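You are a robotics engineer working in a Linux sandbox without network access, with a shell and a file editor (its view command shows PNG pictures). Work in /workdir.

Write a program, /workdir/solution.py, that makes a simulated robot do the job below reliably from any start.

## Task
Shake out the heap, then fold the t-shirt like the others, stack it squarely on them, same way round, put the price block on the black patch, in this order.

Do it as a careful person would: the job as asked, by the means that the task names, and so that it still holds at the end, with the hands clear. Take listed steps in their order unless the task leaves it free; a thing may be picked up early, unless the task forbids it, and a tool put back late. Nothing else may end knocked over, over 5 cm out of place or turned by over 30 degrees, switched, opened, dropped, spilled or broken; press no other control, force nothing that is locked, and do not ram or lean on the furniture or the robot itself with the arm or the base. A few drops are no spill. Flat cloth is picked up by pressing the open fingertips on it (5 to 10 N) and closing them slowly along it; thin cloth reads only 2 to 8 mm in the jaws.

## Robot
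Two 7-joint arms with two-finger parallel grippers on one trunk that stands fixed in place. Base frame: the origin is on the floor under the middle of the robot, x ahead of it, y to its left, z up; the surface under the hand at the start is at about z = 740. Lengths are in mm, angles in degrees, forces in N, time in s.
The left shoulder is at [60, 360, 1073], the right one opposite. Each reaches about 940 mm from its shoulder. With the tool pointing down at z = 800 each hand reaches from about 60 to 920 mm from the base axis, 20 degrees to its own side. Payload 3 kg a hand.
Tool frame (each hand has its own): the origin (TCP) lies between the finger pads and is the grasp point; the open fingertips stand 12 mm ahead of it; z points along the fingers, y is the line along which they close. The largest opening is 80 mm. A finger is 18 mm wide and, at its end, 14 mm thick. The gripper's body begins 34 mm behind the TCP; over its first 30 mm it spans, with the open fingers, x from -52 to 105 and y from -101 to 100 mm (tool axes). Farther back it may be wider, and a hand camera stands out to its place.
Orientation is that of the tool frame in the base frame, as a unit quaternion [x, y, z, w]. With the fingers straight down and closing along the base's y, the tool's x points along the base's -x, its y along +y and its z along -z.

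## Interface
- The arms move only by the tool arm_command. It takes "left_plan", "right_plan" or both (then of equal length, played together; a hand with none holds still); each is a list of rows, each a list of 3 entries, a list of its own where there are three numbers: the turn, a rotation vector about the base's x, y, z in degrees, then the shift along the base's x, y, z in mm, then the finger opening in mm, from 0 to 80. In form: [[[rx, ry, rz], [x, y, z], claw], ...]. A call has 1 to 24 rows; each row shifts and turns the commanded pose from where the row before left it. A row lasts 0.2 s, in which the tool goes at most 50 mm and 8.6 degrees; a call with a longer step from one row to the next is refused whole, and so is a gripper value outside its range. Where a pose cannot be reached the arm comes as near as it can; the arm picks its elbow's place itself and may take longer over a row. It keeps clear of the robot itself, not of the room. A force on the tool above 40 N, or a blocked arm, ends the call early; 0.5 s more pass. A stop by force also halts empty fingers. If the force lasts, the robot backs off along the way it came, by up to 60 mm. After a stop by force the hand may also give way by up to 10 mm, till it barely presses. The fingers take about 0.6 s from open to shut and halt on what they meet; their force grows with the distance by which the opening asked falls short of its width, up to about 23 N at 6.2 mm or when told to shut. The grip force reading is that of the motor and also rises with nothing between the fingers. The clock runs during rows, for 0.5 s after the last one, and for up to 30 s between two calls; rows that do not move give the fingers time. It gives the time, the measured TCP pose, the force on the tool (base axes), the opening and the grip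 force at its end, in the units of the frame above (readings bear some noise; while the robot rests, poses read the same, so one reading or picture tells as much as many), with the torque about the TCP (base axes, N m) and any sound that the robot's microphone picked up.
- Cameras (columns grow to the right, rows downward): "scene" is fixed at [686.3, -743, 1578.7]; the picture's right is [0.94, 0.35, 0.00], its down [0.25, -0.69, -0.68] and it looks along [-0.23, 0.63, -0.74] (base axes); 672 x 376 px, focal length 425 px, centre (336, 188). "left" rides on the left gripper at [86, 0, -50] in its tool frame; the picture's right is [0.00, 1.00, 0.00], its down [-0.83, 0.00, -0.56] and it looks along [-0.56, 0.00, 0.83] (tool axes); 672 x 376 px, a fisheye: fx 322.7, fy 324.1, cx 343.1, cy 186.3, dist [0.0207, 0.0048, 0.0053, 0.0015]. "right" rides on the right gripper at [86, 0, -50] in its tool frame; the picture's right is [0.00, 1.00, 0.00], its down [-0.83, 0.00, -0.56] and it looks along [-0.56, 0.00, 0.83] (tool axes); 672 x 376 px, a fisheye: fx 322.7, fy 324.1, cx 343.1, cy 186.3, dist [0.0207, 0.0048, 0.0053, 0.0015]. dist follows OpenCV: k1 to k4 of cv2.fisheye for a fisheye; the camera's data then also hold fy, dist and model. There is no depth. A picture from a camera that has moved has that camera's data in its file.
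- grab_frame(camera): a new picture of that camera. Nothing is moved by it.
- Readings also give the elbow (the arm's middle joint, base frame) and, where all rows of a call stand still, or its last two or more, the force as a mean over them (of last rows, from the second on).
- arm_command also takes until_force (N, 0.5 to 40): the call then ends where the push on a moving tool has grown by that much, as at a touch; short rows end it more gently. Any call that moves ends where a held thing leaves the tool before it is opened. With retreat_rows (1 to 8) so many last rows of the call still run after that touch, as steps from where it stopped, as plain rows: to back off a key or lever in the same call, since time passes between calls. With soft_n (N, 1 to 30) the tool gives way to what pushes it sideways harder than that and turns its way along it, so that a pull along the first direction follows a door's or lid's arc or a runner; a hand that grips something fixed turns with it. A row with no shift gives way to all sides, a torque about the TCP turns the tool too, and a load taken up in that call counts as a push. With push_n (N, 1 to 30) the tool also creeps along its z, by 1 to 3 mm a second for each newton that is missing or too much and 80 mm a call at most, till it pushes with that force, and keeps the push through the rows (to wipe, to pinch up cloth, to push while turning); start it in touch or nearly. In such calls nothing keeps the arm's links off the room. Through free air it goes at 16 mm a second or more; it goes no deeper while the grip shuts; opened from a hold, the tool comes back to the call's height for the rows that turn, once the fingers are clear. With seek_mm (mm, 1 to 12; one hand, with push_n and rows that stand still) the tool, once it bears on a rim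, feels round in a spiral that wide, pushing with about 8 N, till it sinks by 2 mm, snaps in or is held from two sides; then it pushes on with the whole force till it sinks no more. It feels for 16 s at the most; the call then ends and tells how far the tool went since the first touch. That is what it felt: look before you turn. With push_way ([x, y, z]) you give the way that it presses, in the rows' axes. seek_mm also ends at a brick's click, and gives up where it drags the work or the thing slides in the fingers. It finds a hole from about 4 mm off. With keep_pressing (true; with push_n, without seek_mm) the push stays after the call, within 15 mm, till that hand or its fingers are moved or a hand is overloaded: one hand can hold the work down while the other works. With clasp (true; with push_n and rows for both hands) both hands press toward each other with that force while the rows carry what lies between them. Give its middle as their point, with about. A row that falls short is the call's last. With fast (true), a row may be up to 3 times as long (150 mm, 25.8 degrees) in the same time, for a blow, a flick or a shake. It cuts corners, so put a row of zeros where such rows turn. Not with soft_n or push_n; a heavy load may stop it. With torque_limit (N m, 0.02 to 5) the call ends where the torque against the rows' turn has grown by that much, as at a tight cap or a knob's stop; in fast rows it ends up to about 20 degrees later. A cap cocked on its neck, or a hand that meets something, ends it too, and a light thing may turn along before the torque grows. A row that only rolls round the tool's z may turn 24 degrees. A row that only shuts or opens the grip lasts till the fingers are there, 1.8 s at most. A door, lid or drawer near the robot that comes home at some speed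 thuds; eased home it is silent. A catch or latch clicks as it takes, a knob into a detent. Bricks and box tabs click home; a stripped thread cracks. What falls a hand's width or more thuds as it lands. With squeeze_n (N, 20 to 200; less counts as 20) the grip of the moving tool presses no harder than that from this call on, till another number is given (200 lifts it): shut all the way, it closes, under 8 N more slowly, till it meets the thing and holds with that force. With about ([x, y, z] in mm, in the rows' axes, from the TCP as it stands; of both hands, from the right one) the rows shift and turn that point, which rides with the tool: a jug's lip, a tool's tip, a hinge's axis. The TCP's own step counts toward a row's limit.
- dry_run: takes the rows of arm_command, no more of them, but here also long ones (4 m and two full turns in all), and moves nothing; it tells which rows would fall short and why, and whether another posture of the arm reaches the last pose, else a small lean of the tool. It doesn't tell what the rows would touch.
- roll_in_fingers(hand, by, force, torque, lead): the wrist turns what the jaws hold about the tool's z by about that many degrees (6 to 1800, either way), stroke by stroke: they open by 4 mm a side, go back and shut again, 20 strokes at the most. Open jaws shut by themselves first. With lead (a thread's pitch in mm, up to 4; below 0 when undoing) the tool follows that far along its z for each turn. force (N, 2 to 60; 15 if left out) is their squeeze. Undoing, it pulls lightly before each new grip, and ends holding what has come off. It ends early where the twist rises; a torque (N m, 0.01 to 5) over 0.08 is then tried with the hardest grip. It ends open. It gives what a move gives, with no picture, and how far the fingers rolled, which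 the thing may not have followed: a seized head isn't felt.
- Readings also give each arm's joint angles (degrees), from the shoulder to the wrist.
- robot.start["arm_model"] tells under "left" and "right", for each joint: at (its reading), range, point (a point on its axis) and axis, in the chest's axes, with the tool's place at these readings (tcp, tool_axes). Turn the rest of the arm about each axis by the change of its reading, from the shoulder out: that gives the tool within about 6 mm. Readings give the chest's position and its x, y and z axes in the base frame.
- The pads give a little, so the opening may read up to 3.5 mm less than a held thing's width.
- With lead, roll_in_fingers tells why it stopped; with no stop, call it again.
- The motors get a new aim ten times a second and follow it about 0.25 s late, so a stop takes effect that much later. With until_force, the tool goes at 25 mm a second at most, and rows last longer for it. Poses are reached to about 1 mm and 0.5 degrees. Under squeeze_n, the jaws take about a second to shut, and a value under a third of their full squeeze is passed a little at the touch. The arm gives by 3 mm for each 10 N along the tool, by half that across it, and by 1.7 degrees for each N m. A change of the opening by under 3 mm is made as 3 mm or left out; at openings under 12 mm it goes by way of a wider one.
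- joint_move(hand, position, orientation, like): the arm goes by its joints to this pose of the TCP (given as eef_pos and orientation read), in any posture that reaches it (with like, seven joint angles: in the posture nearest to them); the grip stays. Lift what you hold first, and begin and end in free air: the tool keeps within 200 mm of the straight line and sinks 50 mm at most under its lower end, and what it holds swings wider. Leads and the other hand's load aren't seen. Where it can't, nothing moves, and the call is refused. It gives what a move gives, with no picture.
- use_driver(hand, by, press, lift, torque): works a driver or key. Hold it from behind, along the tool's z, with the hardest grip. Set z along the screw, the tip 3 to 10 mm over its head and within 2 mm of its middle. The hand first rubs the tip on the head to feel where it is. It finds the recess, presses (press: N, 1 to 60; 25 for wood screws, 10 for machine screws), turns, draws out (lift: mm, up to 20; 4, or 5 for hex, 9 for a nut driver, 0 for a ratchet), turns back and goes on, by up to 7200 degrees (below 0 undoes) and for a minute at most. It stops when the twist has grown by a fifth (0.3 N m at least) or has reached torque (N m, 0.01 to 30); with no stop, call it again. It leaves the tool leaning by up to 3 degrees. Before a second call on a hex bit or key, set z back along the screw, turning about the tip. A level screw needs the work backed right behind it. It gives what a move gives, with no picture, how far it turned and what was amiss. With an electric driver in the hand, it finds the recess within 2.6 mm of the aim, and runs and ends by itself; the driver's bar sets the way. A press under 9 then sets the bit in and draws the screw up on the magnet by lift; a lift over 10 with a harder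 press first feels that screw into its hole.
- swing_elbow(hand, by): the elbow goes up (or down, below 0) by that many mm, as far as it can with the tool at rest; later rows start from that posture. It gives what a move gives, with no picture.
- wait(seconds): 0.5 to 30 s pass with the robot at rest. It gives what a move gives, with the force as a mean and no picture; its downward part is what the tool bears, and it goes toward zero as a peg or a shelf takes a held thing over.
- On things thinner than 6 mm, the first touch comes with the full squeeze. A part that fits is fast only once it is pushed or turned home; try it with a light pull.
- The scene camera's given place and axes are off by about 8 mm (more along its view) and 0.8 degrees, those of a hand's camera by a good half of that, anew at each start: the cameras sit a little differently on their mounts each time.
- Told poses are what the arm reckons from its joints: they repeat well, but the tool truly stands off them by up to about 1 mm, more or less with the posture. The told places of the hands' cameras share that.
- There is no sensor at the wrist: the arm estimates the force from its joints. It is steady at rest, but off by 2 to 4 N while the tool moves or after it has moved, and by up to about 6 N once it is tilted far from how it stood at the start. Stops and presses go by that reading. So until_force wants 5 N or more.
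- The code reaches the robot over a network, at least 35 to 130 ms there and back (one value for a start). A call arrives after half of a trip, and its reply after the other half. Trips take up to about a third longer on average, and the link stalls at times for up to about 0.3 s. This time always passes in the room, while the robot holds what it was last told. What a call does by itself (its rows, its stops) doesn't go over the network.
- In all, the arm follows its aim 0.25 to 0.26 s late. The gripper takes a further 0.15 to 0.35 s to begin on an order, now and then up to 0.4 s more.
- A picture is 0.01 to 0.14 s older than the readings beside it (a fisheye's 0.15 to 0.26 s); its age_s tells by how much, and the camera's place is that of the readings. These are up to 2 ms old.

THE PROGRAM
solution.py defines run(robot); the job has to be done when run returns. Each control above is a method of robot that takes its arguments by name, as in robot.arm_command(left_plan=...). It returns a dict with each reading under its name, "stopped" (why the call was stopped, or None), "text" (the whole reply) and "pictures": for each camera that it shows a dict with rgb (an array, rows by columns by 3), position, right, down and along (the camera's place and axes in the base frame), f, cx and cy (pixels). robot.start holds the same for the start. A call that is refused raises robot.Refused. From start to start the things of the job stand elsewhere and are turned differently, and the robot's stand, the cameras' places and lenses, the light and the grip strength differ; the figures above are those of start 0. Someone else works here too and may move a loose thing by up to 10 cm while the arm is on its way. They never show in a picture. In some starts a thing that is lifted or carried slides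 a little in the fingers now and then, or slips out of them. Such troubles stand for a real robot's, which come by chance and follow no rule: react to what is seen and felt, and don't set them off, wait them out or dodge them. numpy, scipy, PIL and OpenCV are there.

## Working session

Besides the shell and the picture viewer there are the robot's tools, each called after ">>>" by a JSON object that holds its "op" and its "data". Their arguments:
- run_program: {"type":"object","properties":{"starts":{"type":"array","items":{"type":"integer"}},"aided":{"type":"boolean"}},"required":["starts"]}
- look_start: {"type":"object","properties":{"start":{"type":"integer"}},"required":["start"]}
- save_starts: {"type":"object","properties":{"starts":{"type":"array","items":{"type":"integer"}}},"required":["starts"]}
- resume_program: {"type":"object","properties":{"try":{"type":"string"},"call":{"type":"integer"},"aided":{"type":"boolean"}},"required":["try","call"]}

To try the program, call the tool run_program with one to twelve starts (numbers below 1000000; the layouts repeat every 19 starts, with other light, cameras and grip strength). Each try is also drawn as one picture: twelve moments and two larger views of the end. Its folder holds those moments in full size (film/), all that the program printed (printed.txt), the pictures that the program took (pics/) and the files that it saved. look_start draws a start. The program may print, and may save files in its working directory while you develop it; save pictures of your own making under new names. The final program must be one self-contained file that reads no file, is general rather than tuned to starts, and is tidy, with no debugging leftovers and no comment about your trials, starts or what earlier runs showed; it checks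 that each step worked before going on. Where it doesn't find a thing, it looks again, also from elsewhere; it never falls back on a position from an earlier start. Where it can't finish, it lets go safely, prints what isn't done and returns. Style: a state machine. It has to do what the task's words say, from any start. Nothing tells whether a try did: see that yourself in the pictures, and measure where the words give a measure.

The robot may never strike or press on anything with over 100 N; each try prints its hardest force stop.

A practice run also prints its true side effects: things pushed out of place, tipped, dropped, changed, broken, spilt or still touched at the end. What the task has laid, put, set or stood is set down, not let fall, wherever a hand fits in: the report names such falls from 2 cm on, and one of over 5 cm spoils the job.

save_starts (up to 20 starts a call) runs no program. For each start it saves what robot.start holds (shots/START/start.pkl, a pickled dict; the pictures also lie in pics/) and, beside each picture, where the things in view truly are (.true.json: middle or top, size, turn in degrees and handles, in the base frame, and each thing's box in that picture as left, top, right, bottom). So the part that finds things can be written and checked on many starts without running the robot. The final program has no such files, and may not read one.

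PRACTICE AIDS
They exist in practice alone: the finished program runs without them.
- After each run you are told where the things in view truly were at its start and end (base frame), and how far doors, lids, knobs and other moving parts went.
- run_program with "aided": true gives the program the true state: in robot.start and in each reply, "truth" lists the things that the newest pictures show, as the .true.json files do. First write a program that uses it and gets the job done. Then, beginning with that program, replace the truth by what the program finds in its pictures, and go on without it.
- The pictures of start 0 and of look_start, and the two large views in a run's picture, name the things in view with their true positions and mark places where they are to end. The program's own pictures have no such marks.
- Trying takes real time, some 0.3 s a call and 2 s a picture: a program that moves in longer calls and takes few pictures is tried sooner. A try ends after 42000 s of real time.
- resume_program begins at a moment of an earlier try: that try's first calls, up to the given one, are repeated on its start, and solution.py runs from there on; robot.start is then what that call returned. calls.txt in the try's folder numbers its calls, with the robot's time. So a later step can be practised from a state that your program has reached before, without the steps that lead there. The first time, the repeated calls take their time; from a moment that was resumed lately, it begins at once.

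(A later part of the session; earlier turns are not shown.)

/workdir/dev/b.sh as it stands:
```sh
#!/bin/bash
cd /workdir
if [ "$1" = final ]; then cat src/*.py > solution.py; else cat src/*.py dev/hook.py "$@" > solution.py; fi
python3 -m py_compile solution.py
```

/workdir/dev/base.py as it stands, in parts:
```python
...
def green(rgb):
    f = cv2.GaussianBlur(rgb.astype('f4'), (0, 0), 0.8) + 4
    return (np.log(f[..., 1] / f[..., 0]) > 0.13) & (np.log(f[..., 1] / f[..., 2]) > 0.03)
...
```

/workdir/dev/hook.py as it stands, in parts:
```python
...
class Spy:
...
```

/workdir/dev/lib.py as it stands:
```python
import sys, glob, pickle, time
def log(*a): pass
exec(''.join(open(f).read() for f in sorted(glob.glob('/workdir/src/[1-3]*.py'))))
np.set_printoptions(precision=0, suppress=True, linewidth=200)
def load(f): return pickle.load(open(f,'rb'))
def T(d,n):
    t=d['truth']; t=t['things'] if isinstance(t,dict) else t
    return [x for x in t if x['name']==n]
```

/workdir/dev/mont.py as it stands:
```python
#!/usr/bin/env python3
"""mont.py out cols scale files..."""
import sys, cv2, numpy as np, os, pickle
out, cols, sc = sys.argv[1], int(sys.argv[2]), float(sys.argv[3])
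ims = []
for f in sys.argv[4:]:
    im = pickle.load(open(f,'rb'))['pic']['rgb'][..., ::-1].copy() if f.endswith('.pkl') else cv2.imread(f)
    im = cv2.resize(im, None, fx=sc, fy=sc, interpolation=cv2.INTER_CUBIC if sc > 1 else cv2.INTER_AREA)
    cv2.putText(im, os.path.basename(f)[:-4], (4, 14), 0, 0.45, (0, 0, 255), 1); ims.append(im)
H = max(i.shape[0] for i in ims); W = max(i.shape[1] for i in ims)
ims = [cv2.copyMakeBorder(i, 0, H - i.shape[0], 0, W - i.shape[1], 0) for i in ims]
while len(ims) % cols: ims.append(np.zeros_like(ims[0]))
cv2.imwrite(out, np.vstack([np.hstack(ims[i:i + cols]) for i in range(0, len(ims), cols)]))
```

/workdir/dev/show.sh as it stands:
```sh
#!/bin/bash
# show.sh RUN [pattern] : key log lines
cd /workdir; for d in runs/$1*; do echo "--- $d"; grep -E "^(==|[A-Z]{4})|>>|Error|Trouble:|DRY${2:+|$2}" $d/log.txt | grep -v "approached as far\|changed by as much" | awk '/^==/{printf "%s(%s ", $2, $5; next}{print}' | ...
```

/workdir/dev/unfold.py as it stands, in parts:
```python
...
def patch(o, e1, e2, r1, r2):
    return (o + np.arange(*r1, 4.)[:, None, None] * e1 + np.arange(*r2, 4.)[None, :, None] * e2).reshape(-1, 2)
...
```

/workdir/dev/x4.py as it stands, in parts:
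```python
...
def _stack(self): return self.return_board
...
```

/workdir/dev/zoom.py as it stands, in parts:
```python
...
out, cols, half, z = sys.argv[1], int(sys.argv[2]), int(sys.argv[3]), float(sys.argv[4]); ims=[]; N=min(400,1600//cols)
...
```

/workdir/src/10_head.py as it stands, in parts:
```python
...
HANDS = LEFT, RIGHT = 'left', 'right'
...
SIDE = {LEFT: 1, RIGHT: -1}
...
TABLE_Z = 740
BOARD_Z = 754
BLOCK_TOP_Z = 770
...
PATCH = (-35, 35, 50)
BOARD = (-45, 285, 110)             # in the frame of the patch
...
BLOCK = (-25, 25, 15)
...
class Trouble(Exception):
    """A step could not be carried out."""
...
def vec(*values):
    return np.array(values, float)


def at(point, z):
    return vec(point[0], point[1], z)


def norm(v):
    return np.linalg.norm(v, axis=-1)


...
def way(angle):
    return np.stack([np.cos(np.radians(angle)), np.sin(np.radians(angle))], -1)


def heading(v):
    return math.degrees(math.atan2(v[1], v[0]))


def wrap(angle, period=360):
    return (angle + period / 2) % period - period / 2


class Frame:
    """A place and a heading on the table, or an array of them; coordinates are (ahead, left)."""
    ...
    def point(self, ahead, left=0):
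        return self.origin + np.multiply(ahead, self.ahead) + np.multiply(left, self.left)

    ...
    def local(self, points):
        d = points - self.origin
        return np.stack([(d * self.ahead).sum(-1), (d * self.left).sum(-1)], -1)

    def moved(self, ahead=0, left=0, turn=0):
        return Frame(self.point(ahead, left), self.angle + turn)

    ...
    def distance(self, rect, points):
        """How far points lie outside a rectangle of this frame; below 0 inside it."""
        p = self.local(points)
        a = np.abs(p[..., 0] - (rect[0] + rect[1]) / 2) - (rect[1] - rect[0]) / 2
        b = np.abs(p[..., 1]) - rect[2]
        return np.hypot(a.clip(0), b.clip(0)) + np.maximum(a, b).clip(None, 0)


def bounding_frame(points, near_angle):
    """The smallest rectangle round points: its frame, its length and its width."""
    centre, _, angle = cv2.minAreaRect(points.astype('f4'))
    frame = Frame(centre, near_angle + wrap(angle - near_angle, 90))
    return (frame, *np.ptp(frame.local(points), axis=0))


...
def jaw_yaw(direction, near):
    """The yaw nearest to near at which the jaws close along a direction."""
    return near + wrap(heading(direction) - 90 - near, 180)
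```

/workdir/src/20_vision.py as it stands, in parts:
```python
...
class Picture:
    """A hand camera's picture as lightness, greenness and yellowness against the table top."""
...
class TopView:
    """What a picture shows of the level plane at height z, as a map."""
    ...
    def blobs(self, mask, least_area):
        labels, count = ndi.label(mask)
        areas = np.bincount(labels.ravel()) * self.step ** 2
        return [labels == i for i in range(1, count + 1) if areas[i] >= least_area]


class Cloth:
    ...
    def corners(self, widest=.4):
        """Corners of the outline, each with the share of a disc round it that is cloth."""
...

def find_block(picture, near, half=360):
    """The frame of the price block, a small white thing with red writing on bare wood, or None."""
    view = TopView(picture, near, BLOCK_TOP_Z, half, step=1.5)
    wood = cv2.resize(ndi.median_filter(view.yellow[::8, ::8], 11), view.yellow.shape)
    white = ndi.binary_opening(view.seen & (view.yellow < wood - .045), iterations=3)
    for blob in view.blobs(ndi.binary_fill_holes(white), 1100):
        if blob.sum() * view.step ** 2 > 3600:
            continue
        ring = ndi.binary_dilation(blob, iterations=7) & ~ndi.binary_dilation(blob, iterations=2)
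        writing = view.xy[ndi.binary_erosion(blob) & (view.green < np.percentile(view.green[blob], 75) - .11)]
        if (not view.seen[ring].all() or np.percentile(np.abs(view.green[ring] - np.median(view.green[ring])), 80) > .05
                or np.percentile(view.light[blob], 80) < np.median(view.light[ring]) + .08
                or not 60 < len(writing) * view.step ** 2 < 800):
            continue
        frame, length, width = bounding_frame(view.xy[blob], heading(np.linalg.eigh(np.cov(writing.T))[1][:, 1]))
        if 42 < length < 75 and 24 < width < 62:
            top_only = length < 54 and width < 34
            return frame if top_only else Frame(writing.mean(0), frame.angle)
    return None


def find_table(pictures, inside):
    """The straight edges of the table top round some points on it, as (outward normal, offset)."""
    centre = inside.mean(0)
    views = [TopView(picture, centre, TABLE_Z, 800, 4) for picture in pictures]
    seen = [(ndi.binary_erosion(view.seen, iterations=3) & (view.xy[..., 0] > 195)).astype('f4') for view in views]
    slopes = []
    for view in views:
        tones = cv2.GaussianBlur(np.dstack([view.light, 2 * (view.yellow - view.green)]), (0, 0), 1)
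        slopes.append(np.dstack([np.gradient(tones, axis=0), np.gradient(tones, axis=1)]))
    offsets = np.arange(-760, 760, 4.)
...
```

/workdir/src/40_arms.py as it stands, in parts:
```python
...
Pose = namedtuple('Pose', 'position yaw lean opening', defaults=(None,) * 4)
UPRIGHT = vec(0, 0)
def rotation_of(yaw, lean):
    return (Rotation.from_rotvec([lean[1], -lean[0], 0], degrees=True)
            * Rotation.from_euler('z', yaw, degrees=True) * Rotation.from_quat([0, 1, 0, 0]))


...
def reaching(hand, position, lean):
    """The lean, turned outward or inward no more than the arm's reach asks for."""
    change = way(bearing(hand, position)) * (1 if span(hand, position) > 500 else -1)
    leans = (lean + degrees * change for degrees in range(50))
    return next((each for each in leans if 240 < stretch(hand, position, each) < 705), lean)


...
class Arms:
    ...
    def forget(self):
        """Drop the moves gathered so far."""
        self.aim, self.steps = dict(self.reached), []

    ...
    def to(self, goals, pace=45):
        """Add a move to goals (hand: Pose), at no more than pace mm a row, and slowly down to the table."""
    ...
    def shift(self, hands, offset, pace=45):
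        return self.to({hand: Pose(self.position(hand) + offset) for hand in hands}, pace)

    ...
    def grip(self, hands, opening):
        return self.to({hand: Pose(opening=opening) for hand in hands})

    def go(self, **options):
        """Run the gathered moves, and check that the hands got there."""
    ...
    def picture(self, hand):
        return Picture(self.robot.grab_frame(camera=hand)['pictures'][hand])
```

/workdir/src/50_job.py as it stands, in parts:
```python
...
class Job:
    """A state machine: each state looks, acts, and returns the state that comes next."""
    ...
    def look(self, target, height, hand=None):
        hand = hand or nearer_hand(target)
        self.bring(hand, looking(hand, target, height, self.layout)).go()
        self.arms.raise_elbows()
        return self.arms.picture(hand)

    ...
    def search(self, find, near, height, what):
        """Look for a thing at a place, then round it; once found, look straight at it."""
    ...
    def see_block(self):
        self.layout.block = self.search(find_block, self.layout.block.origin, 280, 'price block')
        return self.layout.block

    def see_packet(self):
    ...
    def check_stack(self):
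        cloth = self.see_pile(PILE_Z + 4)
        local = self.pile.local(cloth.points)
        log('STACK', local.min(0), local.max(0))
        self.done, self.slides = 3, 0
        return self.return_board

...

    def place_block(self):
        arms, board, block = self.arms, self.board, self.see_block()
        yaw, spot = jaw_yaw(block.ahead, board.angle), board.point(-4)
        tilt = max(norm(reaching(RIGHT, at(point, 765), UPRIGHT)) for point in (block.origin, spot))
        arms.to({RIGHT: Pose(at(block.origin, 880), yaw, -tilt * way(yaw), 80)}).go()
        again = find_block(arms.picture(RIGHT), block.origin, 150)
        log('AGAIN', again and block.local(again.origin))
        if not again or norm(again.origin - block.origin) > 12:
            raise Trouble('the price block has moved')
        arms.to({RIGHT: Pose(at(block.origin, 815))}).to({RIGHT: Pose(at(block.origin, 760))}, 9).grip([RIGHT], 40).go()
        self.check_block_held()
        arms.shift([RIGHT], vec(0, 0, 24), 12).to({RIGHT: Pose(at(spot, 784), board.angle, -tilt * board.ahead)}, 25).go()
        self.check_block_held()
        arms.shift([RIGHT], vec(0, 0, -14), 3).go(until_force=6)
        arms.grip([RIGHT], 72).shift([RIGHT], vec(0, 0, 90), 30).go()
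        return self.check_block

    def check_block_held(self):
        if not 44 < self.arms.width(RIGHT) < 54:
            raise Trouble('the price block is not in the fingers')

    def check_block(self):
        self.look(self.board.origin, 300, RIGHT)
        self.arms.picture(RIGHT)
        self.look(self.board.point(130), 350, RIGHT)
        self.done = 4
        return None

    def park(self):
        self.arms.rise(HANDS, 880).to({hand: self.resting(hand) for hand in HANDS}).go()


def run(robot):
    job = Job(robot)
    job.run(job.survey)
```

View /tmp/m.png

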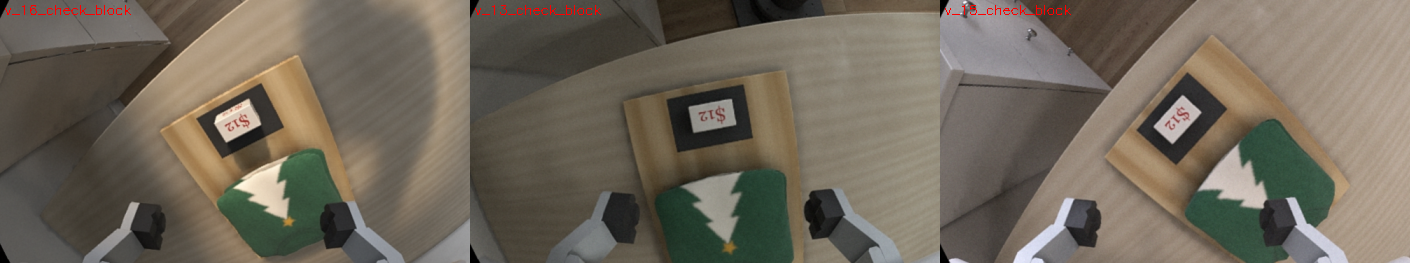

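```bash
cd /workdir && python3 - <<'E'
p='/workdir/src/20_vision.py'; s=open(p).read()
s=s.replace('''def find_table(pictures, inside):
''','''def find_block_on_board(picture, board):
    """The frame of the price block where it stands on the free end of the board, or None."""
    view = TopView(picture, board.origin, BLOCK_TOP_Z + BOARD_Z - TABLE_Z, 150, step=1.5)
    bright = view.seen & (board.distance((-42, 50, 100), view.xy) < 0) & (view.light > -.35) & (view.green < .1)
    if not bright.any():
        return None
    white = bright & (view.yellow < np.percentile(view.yellow[bright], 70) - .15)
    for blob in view.blobs(ndi.binary_opening(ndi.binary_fill_holes(ndi.binary_closing(white, iterations=2)), iterations=5), 1000):
        frame, length, width = bounding_frame(view.xy[blob], heading(np.linalg.eigh(np.cov(view.xy[blob].T))[1][:, 1]))
        if 42 < length < 70 and 24 < width < 50:
            return frame
    return None


def find_table(pictures, inside):
''')
open(p,'w').write(s)
p='/workdir/src/50_job.py'; s=open(p).read()
s=s.replace('''        self.layout.block = self.search(find_block, self.layout.block.origin, 280, 'price block')
        return self.layout.block
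''','''        self.layout.block = self.search(self.block_in, self.layout.block.origin, 280, 'price block')
        return self.layout.block

    def block_in(self, picture, near):
        return find_block_on_board(picture, self.board) or find_block(picture, near)
''')
a=s.index("    def place_block(self):"); b=s.index("    def park(self):")
s=s[:a]+'''    def place_block(self):
        """Take the block by its ends and carry it low onto the patch."""
        arms, board, block = self.arms, self.board, self.see_block()
        yaw, spot = jaw_yaw(block.ahead, board.angle), board.moved(-3)
        tilt = max(norm(reaching(RIGHT, at(point, 765), UPRIGHT)) for point in (block.origin, spot.origin))
        arms.to({RIGHT: Pose(at(block.origin, 890), yaw, -tilt * way(yaw), 80)}).go()
        again = self.block_in(arms.picture(RIGHT), block.origin)
        log('AGAIN', again and block.local(again.origin))
        if not again or norm(again.origin - block.origin) > 14:
            raise Trouble('the price block has moved')
        foot = BOARD_Z if board.distance(BOARD, block.origin) < 0 else TABLE_Z
        arms.to({RIGHT: Pose(at(block.origin, foot + 70))}).to({RIGHT: Pose(at(block.origin, foot + 20))}, 9).grip([RIGHT], 40).go()
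        self.check_block_held()
        arms.to({RIGHT: Pose(at(block.origin, BOARD_Z + 30))}, 12)
        arms.to({RIGHT: Pose(at(spot.origin, BOARD_Z + 30), board.angle, -tilt * board.ahead)}, 25).go()
        self.check_block_held()
        arms.shift([RIGHT], vec(0, 0, -14), 3).go(until_force=6)
        arms.grip([RIGHT], 72).shift([RIGHT], vec(0, 0, 90), 30).go()
        self.layout.block = spot.moved(turn=90)
        return self.check_block

    def check_block_held(self):
        if not 44 < self.arms.width(RIGHT) < 54:
            raise Trouble('the price block is not in the fingers')

    def check_block(self):
        block = self.see_block()
        log('BLOCK', self.board.local(block.origin), round(wrap(block.angle - self.board.angle, 180)))
        if max(self.board.distance(PATCH, corner) for corner in block.corners(BLOCK)) > 3:
            return self.place_block
        self.done = 4
        self.look(self.board.point(150), 300, RIGHT)
        return None

'''+s[b:]
open(p,'w').write(s)
E
cat > /tmp/t.py <<'E'
exec(open('/workdir/dev/lib.py').read())
neg=0
for f in sorted(glob.glob('/workdir/runs/034_start*/v_*.pkl')+glob.glob('/workdir/runs/02[34]_start*/v_06*.pkl')):
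    d=load(f); b=T(d,'pine display board'); k=T(d,'price block')
    if not b: continue
    b=b[0]; board=Frame(b['centre'][:2],b['yaw']+90).moved(-120)
    r=find_block_on_board(Picture(d['pic']),board)
    if k and k[0]['centre'][2]>762: print(f[14:], r and (r.origin-k[0]['centre'][:2], round(wrap(r.angle-k[0]['yaw'],180))))
    elif r: print('FALSE',f[14:],board.local(r.origin))
    else: neg+=1
print(neg)
E
python3 /tmp/t.py
```

```text
FALSE 024_start37/v_06block_right.pkl [-18. -85.]
034_start12/v_13_check_block.pkl (array([-6.,  6.]), -2)
034_start12/v_14_check_block.pkl (array([-4.,  4.]), 0)
034_start12/v_15_check_block.pkl (array([-4.,  6.]), 3)
034_start12/v_16_check_block.pkl (array([-4.,  6.]), 3)
034_start12/v_17_check_block.pkl None
034_start16/v_15_check_block.pkl (array([-2., -0.]), 0)
034_start16/v_16_check_block.pkl (array([ 1., -0.]), 0)
034_start16/v_17_check_block.pkl (array([-2.,  5.]), 0)
034_start16/v_18_check_block.pkl (array([-2., -3.]), 0)
034_start16/v_19_check_block.pkl (array([0., 7.]), -5)
034_start8/v_16_check_block.pkl (array([-2., -1.]), 0)
034_start8/v_17_check_block.pkl (array([ 0., -2.]), 1)
034_start8/v_18_check_block.pkl (array([-3.,  4.]), 1)
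034_start8/v_19_check_block.pkl (array([-4., -4.]), 0)
034_start8/v_20_check_block.pkl None
61
```

```bash
cd /workdir && python3 - <<'E'
p='/workdir/src/20_vision.py'; s=open(p).read()
s=s.replace('''        if 42 < length < 70 and 24 < width < 50:
            return frame
''','''        if 42 < length < 70 and 24 < width < 50 and len(writing_on(view, blob)):
            return frame
''')
s=s.replace('''def find_block(picture, near, half=360):
''','''def writing_on(view, blob):
    """The points of the red price on a white blob; none if there is too little or too much red."""
    red = view.xy[ndi.binary_erosion(blob) & (view.green < np.percentile(view.green[blob], 75) - .11)]
    return red if 60 < len(red) * view.step ** 2 < 800 else red[:0]


def find_block(picture, near, half=360):
''')
s=s.replace('''        writing = view.xy[ndi.binary_erosion(blob) & (view.green < np.percentile(view.green[blob], 75) - .11)]
        if (not view.seen[ring].all() or np.percentile(np.abs(view.green[ring] - np.median(view.green[ring])), 80) > .05
                or np.percentile(view.light[blob], 80) < np.median(view.light[ring]) + .08
                or not 60 < len(writing) * view.step ** 2 < 800):
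''','''        writing = writing_on(view, blob)
        if (not view.seen[ring].all() or np.percentile(np.abs(view.green[ring] - np.median(view.green[ring])), 80) > .05
                or np.percentile(view.light[blob], 80) < np.median(view.light[ring]) + .08 or not len(writing)):
''')
open(p,'w').write(s)
E
python3 /tmp/t.py | grep -c array; python3 /tmp/t.py | grep FALSE; dev/b.sh dev/full.py; python3 -m pyflakes solution.py 2>&1 | head
```

```text
13
python3.13: No module named pyflakes
```

>>> {"op": "run_program", "data": {"starts": [38,41,46], "aided": true}}

```text
start 38: the program ran to its end; ended at 264 s after 193 calls; force stops 0; side effects: stall board was pushed out of place; picture: runs/037_start38/film.png
truly, at the start (base frame, mm): green t-shirt middle [748.0, 158.0, 775.0], its own corners (two of the hem, then the upper outer ends) [[649.0, 172.0, 742.0], [728.0, 127.0, 741.0], [791.0, 67.0, 741.0], [750.0, 262.0, 741.0]], the middle of its top edge [853.0, 161.0, 748.0], 23% lying open; price block middle [343.0, -235.0, 755.0], turned -92.0 degrees; black patch top [413.0, -411.0, 754.0], turned -90.0 degrees; folded green t-shirt middle [578.0, -416.0, 782.0], turned -89.0 degrees; pine display board middle [533.0, -412.0, 747.0], turned -90.0 degrees; folded green t-shirt middle [584.0, -411.0, 762.0], turned -92.0 degrees
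truly, at the end (base frame, mm): green t-shirt middle [552.0, 52.0, 760.0], its own corners (two of the hem, then the upper outer ends) [[546.0, 117.0, 741.0], [515.0, -8.0, 741.0], [539.0, 16.0, 744.0], [566.0, 56.0, 759.0]], the middle of its top edge [555.0, 49.0, 742.0], 22% lying open; price block middle [343.0, -235.0, 755.0], turned -92.0 degrees; black patch top [445.0, -279.0, 754.0], turned -90.0 degrees; folded green t-shirt middle [610.0, -284.0, 782.0], turned -89.0 degrees; pine display board middle [565.0, -280.0, 747.0], turned -90.0 degrees; folded green t-shirt middle [616.0, -279.0, 762.0], turned -92.0 degrees
fold_half: a move is out of reach
stack: a move is out of reach
Not done: slide the board back to its place
Not done: stack it on the pile
Not done: put the price block on the patch

start 41: the program ran to its end; ended at 325 s after 255 calls; force stops 0; side effects: none; picture: runs/037_start41/film.png
truly, at the start (base frame, mm): green t-shirt middle [660.0, 389.0, 775.0], its own corners (two of the hem, then the upper outer ends) [[617.0, 299.0, 742.0], [683.0, 362.0, 741.0], [760.0, 403.0, 741.0], [562.0, 423.0, 741.0]], the middle of its top edge [689.0, 490.0, 748.0], 23% lying open; price block middle [616.0, -195.0, 755.0], turned -60.0 degrees; black patch top [835.0, -304.0, 754.0], turned -35.0 degrees
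truly, at the end (base frame, mm): green t-shirt middle [926.0, -170.0, 803.0], its own corners (two of the hem, then the upper outer ends) [[899.0, -64.0, 798.0], [1034.0, -149.0, 799.0], [921.0, -132.0, 797.0], [971.0, -148.0, 802.0]], the middle of its top edge [992.0, -84.0, 794.0], 34% lying open; price block middle [827.0, -292.0, 769.0], turned -35.0 degrees; black patch top [833.0, -290.0, 754.0], turned -34.0 degrees
Done

start 46: the program ran to its end; ended at 350 s after 253 calls; force stops 0; side effects: none; picture: runs/037_start46/film.png
truly, at the start (base frame, mm): green t-shirt middle [678.0, 419.0, 775.0], its own corners (two of the hem, then the upper outer ends) [[634.0, 330.0, 742.0], [701.0, 391.0, 741.0], [779.0, 432.0, 741.0], [580.0, 454.0, 741.0]], the middle of its top edge [708.0, 520.0, 748.0], 23% lying open; price block middle [631.0, -215.0, 755.0], turned -20.0 degrees; black patch top [800.0, -281.0, 754.0], turned -54.0 degrees
truly, at the end (base frame, mm): green t-shirt middle [936.0, -190.0, 804.0], its own corners (two of the hem, then the upper outer ends) [[966.0, -89.0, 800.0], [1051.0, -208.0, 788.0], [968.0, -216.0, 798.0], [917.0, -154.0, 806.0]], the middle of its top edge [1013.0, -125.0, 794.0], 32% lying open; price block middle [803.0, -280.0, 769.0], turned -52.0 degrees; black patch top [804.0, -276.0, 754.0], turned -53.0 degrees
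place_block: the price block has moved
Done
```

```bash
cd /workdir; W=210 dev/show.sh 037 | grep -v "^SLIDE\|^HOME" | cut -c1-330; for s in 38 41 46; do ls runs/037_start$s/v_* | sed 's#.*/v_##; s/.pkl//' | tr '\n' ' '; echo; done
```

```text
--- runs/037_start38
survey(0) check_spread(11) SPREAD [753. 158.] 10 0.22 None cuffs None print 1364 margin -203
draw_out(14) check_spread(39) SPREAD [524.  57.] 4 0.749 (array([698.,  72.]), 5, 281) cuffs (array([408., 252.]), array([710., -68.])) print 72 margin 6
shake_out(42) check_spread(57) SPREAD [573.  54.] 1 0.937 (array([765.,  59.]), 2, 270) cuffs None print 0 margin 27
fold_sleeves(60) check_strip(78) STRIP [577.  60.] -2.0 163 [(-150, 80, -78), (-105, 81, -82), (-60, 81, -81), (-15, 82, -81), (30, 82, -83), (75, 97, -106), (120, 129, -124), (165, 108, -127)] 182
fold_side(81) check_strip(90) STRIP [574.  57.] -3.8 165 [(-150, 80, -79), (-105, 83, -83), (-60, 82, -82), (-15, 83, -82), (30, 82, -82), (75, 82, -104), (120, 80, -123), (165, 79, -127)] 189
fold_side(93) check_strip(102) STRIP [580.  54.] -4.4 166 [(-150, 80, -80), (-105, 82, -83), (-60, 82, -83), (-15, 83, -83), (30, 84, -84), (75, 84, -86), (120, 82, -86), (165, 80, -84)] 191
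press_sides(108) fold_half(112) #116 DRY fold_half/pinch_far_edge/pinch left hand would fall short: row 2 (row 2: the arm would meet the other arm; short by 10.0 mm and 0.0 degrees; another posture of the arm r
TROUBLE a move is out of reach
check_strip(119) STRIP [578.  54.] -4.6 166 [(-150, 80, -80), (-105, 82, -83), (-60, 82, -83), (-15, 83, -83), (30, 84, -85), (75, 85, -86), (120, 83, -87), (165, 82, -85)] 189
press_sides(123) fold_half(127) check_packet(136) PACKET [488.  66.] -4 187 169 fill 0.93
fetch_board(144) BOARD [ 410. -410.] 0.0 -27 269 41
fetch_board(152) BOARD [ 441. -410.] 0.0 -48 269 57
fetch_board(160) BOARD [ 443. -280.] 0.0 23 139 44
stack(164) PILE [ 606. -286.] 1.3
PACKET [488.  66.] -5 187 170 fill 0.93
#180 DRY stack left hand would fall short: row 5 (row 5: the arm would meet the other arm; short by 9.0 mm and 2.0 degrees; another posture of the arm reaches the last pose)
TROUBLE a move is out of reach
check_packet(188) PACKET [549.  49.] -8 159 181 fill 0.85
take_off(191) 
--- runs/037_start41
survey(0) check_spread(11) SPREAD [658. 387.] 140 0.217 None cuffs None print 1016 margin -282
draw_out(14) check_spread(41) SPREAD [570. 210.] 61 0.698 (array([700., 156.]), -27, 274) cuffs (array([542., 456.]), array([638.,  34.])) print 0 margin -157
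shake_out(44) check_spread(59) SPREAD [594. 209.] -31 0.953 (array([753., 119.]), -28, 278) cuffs None print 0 margin 34
fold_sleeves(65) check_strip(83) STRIP [592. 204.] -30.4 165 [(-150, 81, -82), (-105, 83, -82), (-60, 81, -82), (-15, 82, -83), (30, 85, -96), (75, 91, -117), (120, 124, -131), (165, 114, -117)] 182
fold_side(86) check_strip(95) STRIP [596. 203.] -32.4 165 [(-150, 81, -82), (-105, 83, -83), (-60, 81, -83), (-15, 83, -82), (30, 85, -94), (75, 86, -111), (120, 84, -124), (165, 87, -116)] 187
fold_side(98) check_strip(107) STRIP [602. 198.] -31.0 167 [(-150, 81, -82), (-105, 83, -83), (-60, 82, -83), (-15, 84, -84), (30, 87, -84), (75, 88, -85), (120, 87, -83), (165, 91, -79)] 190
press_sides(110) fold_half(114) check_packet(123) PACKET [525. 248.] -29 200 191 fill 0.91
fetch_board(131) BOARD [ 832. -305.] 55.5 -115 347 102
fetch_board(143) BOARD [ 720. -161.] 38.2 -69 205 42
fetch_board(155) BOARD [798. -51.] 34.2 -180 167 172
fetch_board(167) BOARD [595. -23.] 21.8 7 33 31
stack(171) PILE [750.  32.] 22.8
PACKET [525. 248.] -29 200 191 fill 0.9
check_stack(193) STACK [-107. -107.] [107. 100.]
return_board(197) HOME [ 74. 290.] -34.1
return_board(208) HOME [111. 286.] -34.7
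return_board(219) HOME [ 59. 150.] -17.4
return_board(230) HOME [ 6. 16.] 1.0
place_block(233) AGAIN [1. 6.]
check_block(247) BLOCK [-7.  4.] 89
--- runs/037_start46
survey(0) check_spread(11) SPREAD [670. 414.] 80 0.226 None cuffs None print 1004 margin -387
draw_out(14) check_spread(41) SPREAD [546. 206.] -21 0.751 (array([710., 145.]), -21, 284) cuffs (array([440.,  48.]), array([760., 278.])) print 0 margin -5
shake_out(44) check_spread(59) SPREAD [582. 179.] -25 0.939 (array([757.,  97.]), -24, 274) cuffs (array([393.,  80.]), array([813., 222.])) print 0 margin 38
fold_sleeves(65) check_strip(83) STRIP [584. 173.] -26.1 178 [(-150, 90, -91), (-105, 90, -91), (-60, 87, -88), (-15, 88, -88), (30, 87, -91), (75, 99, -100), (120, 128, -121), (165, 123, -129)] 186
fold_side(90) check_strip(99) STRIP [585. 171.] -27.3 181 [(-150, 90, -91), (-105, 92, -92), (-60, 89, -88), (-15, 88, -88), (30, 88, -90), (75, 88, -100), (120, 79, -120), (165, 75, -129)] 195
fold_side(105) check_strip(114) STRIP [584. 172.] -27.2 182 [(-150, 91, -90), (-105, 92, -92), (-60, 89, -90), (-15, 89, -89), (30, 90, -90), (75, 90, -89), (120, 82, -89), (165, 79, -86)] 195
press_sides(117) fold_half(121) check_packet(130) PACKET [515. 216.] -27 191 186 fill 0.89
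fetch_board(138) BOARD [ 798. -285.] 35.5 -117 333 40
fetch_board(150) BOARD [676. -14.] 7.8 -45 49 75
fetch_board(162) BOARD [606. -48.] 9.5 19 34 37
stack(166) PILE [767. -26.] 11.3
PACKET [514. 216.] -27 191 186 fill 0.9
check_stack(188) STACK [ -98. -106.] [99. 88.]
return_board(192) HOME [-30. 252.] -25.9
return_board(199) HOME [ 34. 243.] -28.2
return_board(210) HOME [39.  6.] 0.2
return_board(221) HOME [6. 6.] 1.7
place_block(224) AGAIN None
TROUBLE the price block has moved
place_block(231) AGAIN [-0.  1.]
check_block(245) BLOCK [-6. -1.] 90
01_survey 02_survey 03_survey 04_survey 05_survey 06_check_spread 07_draw_out 08_draw_out 09_draw_out 10_check_spread 11_shake_out 12_check_spread 13_fold_sleeves 14_fold_sleeves 15_check_strip 16_fold_side 17_check_strip 18_fold_side 19_check_strip 20_check_strip 21_fold_half 22_check_strip 23_fold_half 24_check_packet 25_check_packet 26_fetch_board 27_fetch_board 28_fetch_board 29_stack 30_stack 31_stack 32_check_packet 
01_survey 02_survey 03_survey 04_survey 05_survey 06_check_spread 07_draw_out 08_draw_out 09_draw_out 10_check_spread 11_shake_out 12_check_spread 13_check_spread 14_fold_sleeves 15_fold_sleeves 16_check_strip 17_fold_side 18_check_strip 19_fold_side 20_check_strip 21_fold_half 22_check_packet 23_check_packet 24_fetch_board 25_fetch_board 26_fetch_board 27_fetch_board 28_stack 29_stack 30_stack 31_stack 32_check_stack 33_return_board 34_return_board 35_return_board 36_return_board 37_place_block 38_place_block 39_check_block 40_check_block 
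01_survey 02_survey 03_survey 04_survey 05_survey 06_check_spread 07_draw_out 08_draw_out 09_draw_out 10_check_spread 11_shake_out 12_check_spread 13_check_spread 14_fold_sleeves 15_fold_sleeves 16_check_strip 17_check_strip 18_fold_side 19_check_strip 20_check_strip 21_fold_side 22_check_strip 23_fold_half 24_check_packet 25_check_packet 26_fetch_board 27_fetch_board 28_fetch_board 29_stack 30_stack 31_stack 32_stack 33_check_stack 34_return_board 35_return_board 36_return_board 37_return_board 38_place_block 39_place_block 40_place_block 41_place_block 42_check_block 43_check_block 
```

```bash
cd /workdir && R=runs/037_start; python3 dev/zoom.py /tmp/z1.png 6 250 750 ${R}38/v_12* ${R}38/v_15* ${R}38/v_19* ${R}38/v_20* ${R}38/v_24* ${R}38/v_32* ${R}41/v_13* ${R}41/v_16* ${R}41/v_18* ${R}41/v_20* ${R}41/v_22* ${R}41/v_32* ${R}46/v_13* ${R}46/v_17* ${R}46/v_20* ${R}46/v_22* ${R}46/v_24* ${R}46/v_33*; python3 dev/mont.py /tmp/m.png 2 1.0 ${R}41/v_32* ${R}41/v_40* ${R}46/v_33* ${R}46/v_43*; grep -h "pic .*check_stack" ${R}*/log.txt
```

```text
#197 pic 32_check_stack right 823.0 0.34 [[783, 125, 798], [844, -22, 799], [762, 57, 797], [793, 15, 802], [848, 55, 794]]
#192 pic 33_check_stack right 824.0 0.33 [[834, 48, 800], [855, -97, 788], [778, -66, 798], [761, 12, 806], [859, -6, 794]]
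```

View /tmp/z1.png

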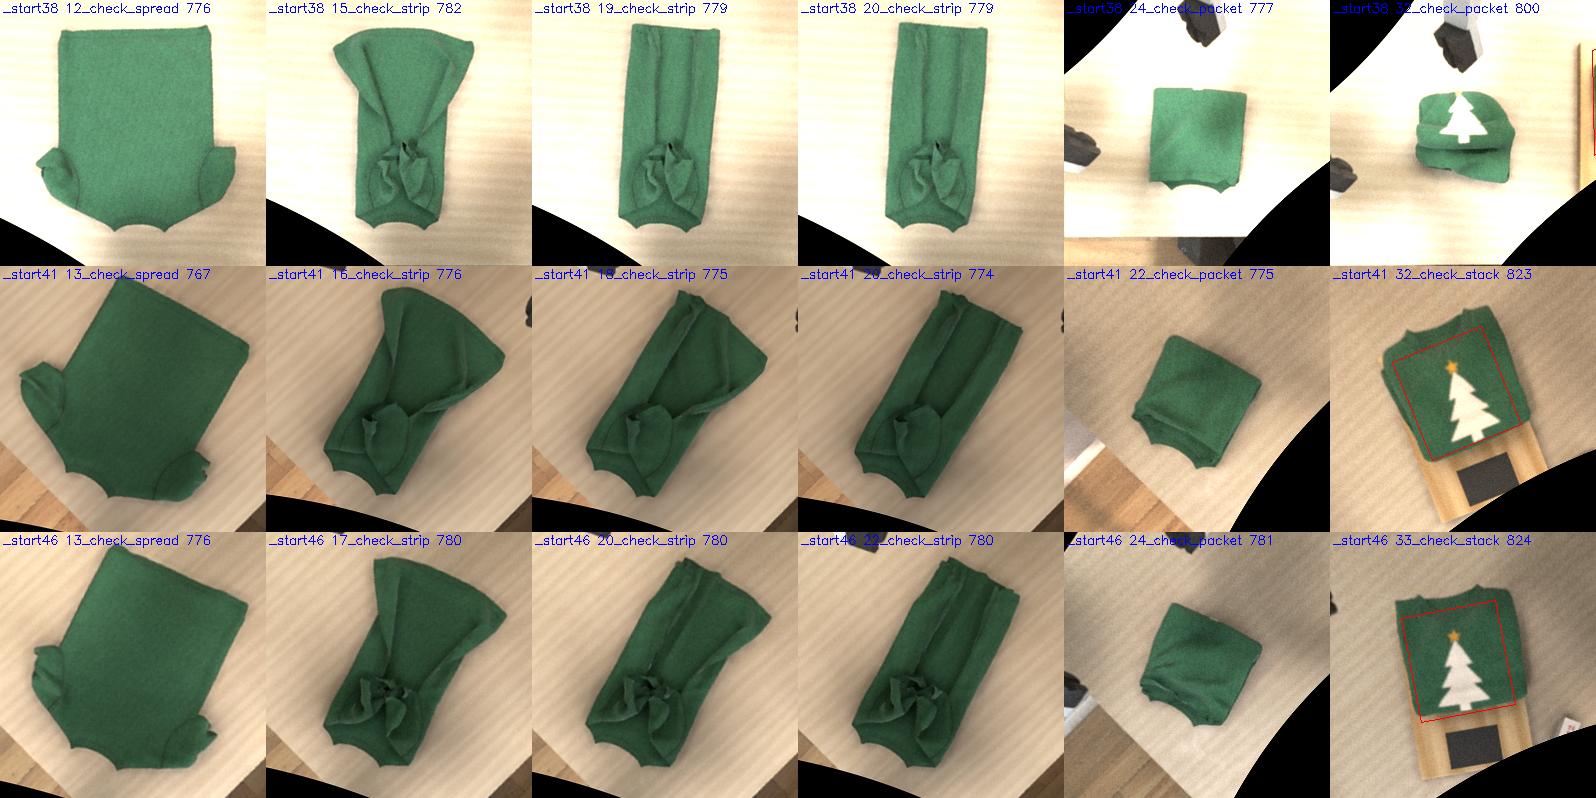

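View /tmp/m.png

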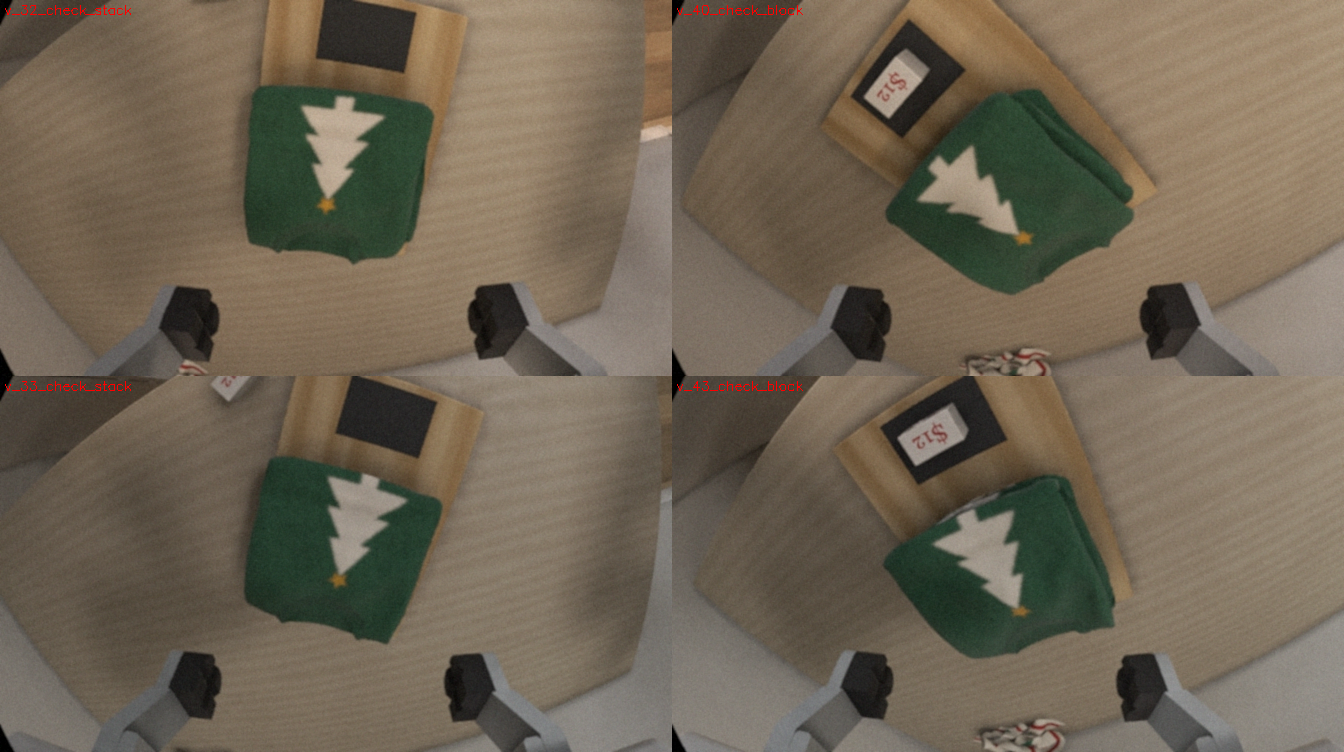

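```bash
cd /workdir
R=runs/037_start; python3 dev/zoom.py /tmp/z1.png 4 260 750 ${R}38/v_10* ${R}41/v_10* ${R}46/v_10* runs/027_start0/v_08*;  python3 dev/mont.py /tmp/m.png 3 .8 ${R}41/v_14* ${R}41/v_15* ${R}41/v_30*; python3 -c "
import cv2,numpy as np
a=cv2.imread('/tmp/z1.png'); b=cv2.imread('/tmp/m.png'); b=cv2.resize(b,(a.shape[1],b.shape[0]*a.shape[1]//b.shape[1])); cv2.imwrite('/tmp/z.png',np.vstack([a,b]))"; grep -h "still" ${R}*/log.txt | tr '\n' ' '; grep -h SHELF ${R}*/log.txt
```

```text
still 0.95 1.0 still 0.93 1.0 still 0.8 1.0 still 0.84 1.0 still 0.79 1.0 still 0.94 1.0 still 0.85 1.0 still 0.84 1.0 still 0.93 1.0 still 0.88 1.0 still 0.85 1.0 still 0.94 1.0 still 0.92 1.0 still 0.95 1.0 still 0.88 1.0 still 0.87 1.0 still 0.87 1.0 still 0.87 1.0 still 0.92 1.0 still 0.87 1.0 still 0.93 1.0 still 0.88 1.0 still 0.87 1.0 still 0.68 1.0 still 0.94 1.0 still 0.9 1.0 still 0.88 1.0 still 0.97 1.0 
```

View /tmp/z.png

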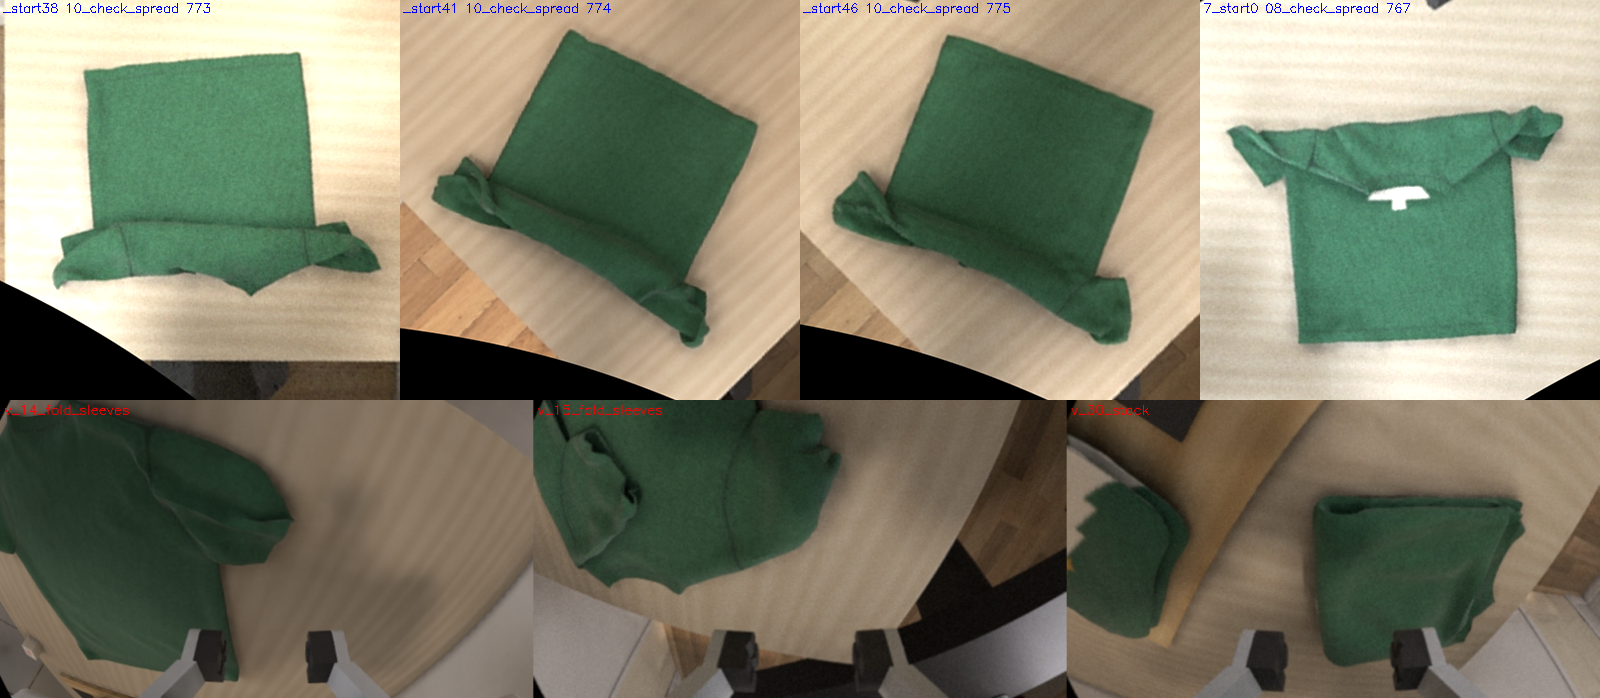

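```bash
cd /workdir && cat > dev/ev.py <<'E'
#!/usr/bin/env python3
"""ev.py RUN : truth of packet and stack in the pile's frame"""
exec(open('/workdir/dev/lib.py').read())
import re
for d in sorted(glob.glob(f'/workdir/runs/{sys.argv[1]}*')):
    L=open(d+'/log.txt').read(); v=re.findall(r'VARIANT (.*)',L)
    for f in sorted(glob.glob(d+'/v_*check_stack.pkl')):
        D=load(f); t=T(D,'green t-shirt'); p=[x for x in T(D,'folded green t-shirt') if x['centre'][2]>772]
        if not p: p=[x for g in sorted(glob.glob(d+'/v_*_stack.pkl')) for x in T(load(g),'folded green t-shirt') if x['centre'][2]>772 and g<f][-1:]
        p=p[0]; t=t[0]; P=Frame(p['centre'][:2],p['yaw']+90); loc=lambda k: P.local(np.array(t[k],float)[...,:2]).astype(int).tolist()
        m=re.findall(r'PILE \[ *(-?\d+)\. +(-?\d+)\.\] (\S+)',L)
        print(d[-7:],f.split('/')[-1][2:4],*v,'seen pile',m and (P.local(vec(*m[-1][:2])).astype(int).tolist(),round(float(m[-1][2])-P.angle)),'corners',loc('corners'),'hem',loc('own_corners')[:2],'neck',loc('neck'),'top',int(t['top_z']),'mid',loc('centre'))
E
python3 dev/ev.py 037 | sed 's/, /,/g'; python3 dev/ev.py 035 | sed 's/, /,/g'; for s in 41 46; do grep -A14 "^PACKET" runs/037_start$s/log.txt | grep "stack" | cut -c1-250; python3 - <<E
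exec(open('/workdir/dev/lib.py').read())
f=sorted(glob.glob('runs/037_start$s/v_*_stack.pkl'))[1]; print(T(load(f),'green t-shirt')[0]['corners'])
E
done
cat > dev/x5.py <<'E'
def main(robot):
    Spy.job = job = Job(robot); arms = job.arms
    arms.to({h: Pose(vec(520, 230*SIDE[h], 950), -90*SIDE[h], UPRIGHT, 36) for h in HANDS}).go()
    for name, fr, z, tilt in (('far', Frame((770,50),0), 760, -4), ('near', Frame((420,50),0), 775, -18), ('peel', Frame((460,60),-5), 900, 0), ('ffar', Frame((760,110),-30), 760, -4), ('fnear', Frame((470,280),-30), 775, -18), ('fpeel', Frame((480,270),-30), 1000, 0), ('lay', Frame((520,-285),0), 814, 30), ('flay', Frame((670,0),22), 814, 30), ('hi', Frame((860,80),22), 1015, 30)):
        out = []
        for ll, lr in ((0,0),(5,5),(8,8),(12,12),(12,0),(16,0)):
            arms.forget(); rows = {h: [] for h in HANDS}; prev = dict(arms.aim)
            for half in [200] + list(range(88, 42, -2)):
                for h, s in SIDE.items():
                    p = Pose(at(fr.point(0, s*half), z), fr.angle-90*s, fr.ahead*tilt - fr.left*s*(ll if s > 0 else lr), 36)
                    t = rotation_of(p.yaw, p.lean) * rotation_of(prev[h].yaw, prev[h].lean).inv()
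                    rows[h].append([t.as_rotvec(degrees=True).tolist(), (p.position-prev[h].position).tolist(), 36.]); prev[h] = p
            txt = robot.r.dry_run(left_plan=rows[LEFT], right_plan=rows[RIGHT])['text']
            import re
            m = re.search(r'row (\d+): the arm would meet', txt)
            out.append((ll, lr, 2*(88-2*(int(m.group(1))-2)) if m else txt[:70]))
        log(name, out)
E
dev/b.sh dev/x5.py
```

```text
start41 32 seen pile ([-3,0],1) corners [[-101,-91],[87,-100],[84,78],[-105,75]] hem [[61,73],[63,-86]] neck [95,-16] top 823 mid [-13,-6]
start46 33 seen pile ([-2,-5],0) corners [[-93,-98],[81,-99],[86,78],[-95,81]] hem [[77,54],[70,-92]] neck [91,-3] top 824 mid [-8,-6]
_start0 09 seen pile ([1,0],1) corners [[-97,79],[-94,-86],[78,-111],[51,129]] hem [[56,122],[79,-96]] neck [79,-3] top 828 mid [-16,0]
#181 [1817s 239] stack/pinch_far_edge/pinch |l [638,280,867] Fz0.8 w39.5 q[-47,44,60,114,-48,56,-80] Ey495 |r [560,136,866] Fz1.4 w40.0 q[52,42,-9,88,13,52,-25] Ey-156
#182 pic 30_stack right 775.0 0.29 [[480, 322, 748], [433, 246, 748], [538, 278, 760], [496, 209, 747], [441, 282, 742]]
#184 [1860s 243] stack/pinch_far_edge/pinch |l [638,279,760] Fz6.7 w7.2 q[-39,54,49,110,-58,50,-76] Ey494 |r [562,137,760] Fz6.6 w6.5 q[50,54,-7,84,14,44,-26] Ey-135
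#186 [1972s 249] stack |l [693,182,1021] Fz-0.3 w6.5 q[-33,30,58,104,-40,57,-39] Ey408 |r [721,29,1021] Fz-0.3 w6.2 q[38,37,-10,76,5,57,-71] Ey-213
#188 [2015s 251] stack |l [828,155,1012] Fz1.3 w6.2 q[-10,45,41,77,-61,55,-19] Ey356 |r [892,0,1012] Fz-1.0 w6.0 q[28,59,-8,52,10,27,-93] Ey-224
#189 pic 31_stack scene 1018.0 0.09 [[841, 143, 846], [887, 12, 847], [848, 91, 897], [885, 52, 889], [878, 68, 821]]
#191 [2101s 256] stack |l [637,76,814] Fz3.1 w6.5 q[-3,41,34,111,-83,41,23] Ey327 |r [703,-79,816] Fz2.3 w6.2 q[26,42,-1,111,9,-4,-97] Ey-241
#193 [2207s 263] stack/release |l [623,70,891] Fz-1.0 w20.5 q[-21,43,54,106,-43,54,-14] Ey386 |r [689,-85,891] Fz-1.2 w20.2 q[31,36,-9,94,7,51,-93] Ey-240
== check_stack (after call 193)
#195 [2210s 266] check_stack/see_pile/look |l [430,559,1021] Fz0.0 w80.0 q[-78,-27,48,145,25,56,-19] Ey254 |r [671,-5,1061] Fz0.8 w80.0 q[44,37,-21,67,12,85,-6] Ey-206
#196 [2211s 268] check_stack/see_pile/look/raise_elbows |l [431,559,1021] Fz0.3 w80.0 q[-56,-21,27,146,12,53,-9] Ey304 |r [671,-5,1061] Fz1.6 w80.0 q[44,37,-21,67,12,85,-6] Ey-206
#197 pic 32_check_stack right 823.0 0.34 [[783, 125, 798], [844, -22, 799], [762, 57, 797], [793, 15, 802], [848, 55, 794]]
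[[409.0, 215.0, 742.0], [561.0, 124.0, 755.0], [646.0, 273.0, 760.0], [501.0, 359.0, 756.0]]
#176 [2011s 258] stack/pinch_far_edge/pinch |l [620,252,867] Fz0.1 w40.0 q[-48,46,64,116,-52,58,-72] Ey501 |r [551,109,867] Fz-0.3 w39.8 q[44,37,-1,95,6,49,-24] Ey-182
#177 pic 31_stack right 781.0 0.29 [[451, 288, 746], [413, 200, 752], [508, 180, 758], [545, 247, 757], [438, 264, 742]]
#179 [2062s 262] stack/pinch_far_edge/pinch |l [620,252,760] Fz6.7 w7.4 q[-41,56,53,113,-62,51,-68] Ey500 |r [552,110,760] Fz7.0 w6.4 q[43,49,0,92,6,39,-25] Ey-160
#181 [2176s 268] stack |l [701,138,1021] Fz-1.4 w7.0 q[-30,36,61,98,-44,60,-44] Ey406 |r [703,-18,1021] Fz-2.5 w6.0 q[35,29,-8,88,0,53,-62] Ey-240
#183 [2226s 272] stack |l [868,77,1011] Fz-2.5 w6.9 q[2,59,40,54,-59,58,-35] Ey298 |r [902,-83,1012] Fz-2.9 w5.9 q[22,57,-6,51,0,40,-82] Ey-253
#184 pic 32_stack scene 1018.0 0.11 [[875, 54, 836], [904, -88, 842], [885, -43, 916], [882, 41, 919], [906, 6, 824]]
#186 [2291s 276] stack |l [671,38,816] Fz-0.1 w7.0 q[0,46,33,102,-83,38,10] Ey318 |r [702,-121,816] Fz0.8 w6.2 q[31,41,-11,115,0,-5,-76] Ey-235
#188 [2326s 279] stack/release |l [656,35,892] Fz-0.7 w20.0 q[-14,50,54,94,-45,60,-25] Ey363 |r [688,-125,892] Fz-3.2 w20.2 q[24,33,-4,98,3,49,-82] Ey-267
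== check_stack (after call 188)
#190 [2329s 284] check_stack/see_pile/look |l [438,543,1020] Fz-0.2 w79.9 q[-74,-26,46,146,23,56,-18] Ey259 |r [700,-55,1057] Fz-0.5 w79.9 q[35,39,-15,63,8,88,-4] Ey-228
#191 [2330s 285] check_stack/see_pile/look/raise_elbows |l [439,544,1020] Fz0.3 w79.9 q[-48,-20,22,146,9,52,-7] Ey315 |r [700,-55,1057] Fz-0.4 w79.9 q[35,39,-15,63,8,88,-4] Ey-228
#192 pic 33_check_stack right 824.0 0.33 [[834, 48, 800], [855, -97, 788], [778, -66, 798], [761, 12, 806], [859, -6, 794]]
[[404.0, 175.0, 744.0], [550.0, 96.0, 758.0], [633.0, 258.0, 745.0], [487.0, 332.0, 745.0]]
```

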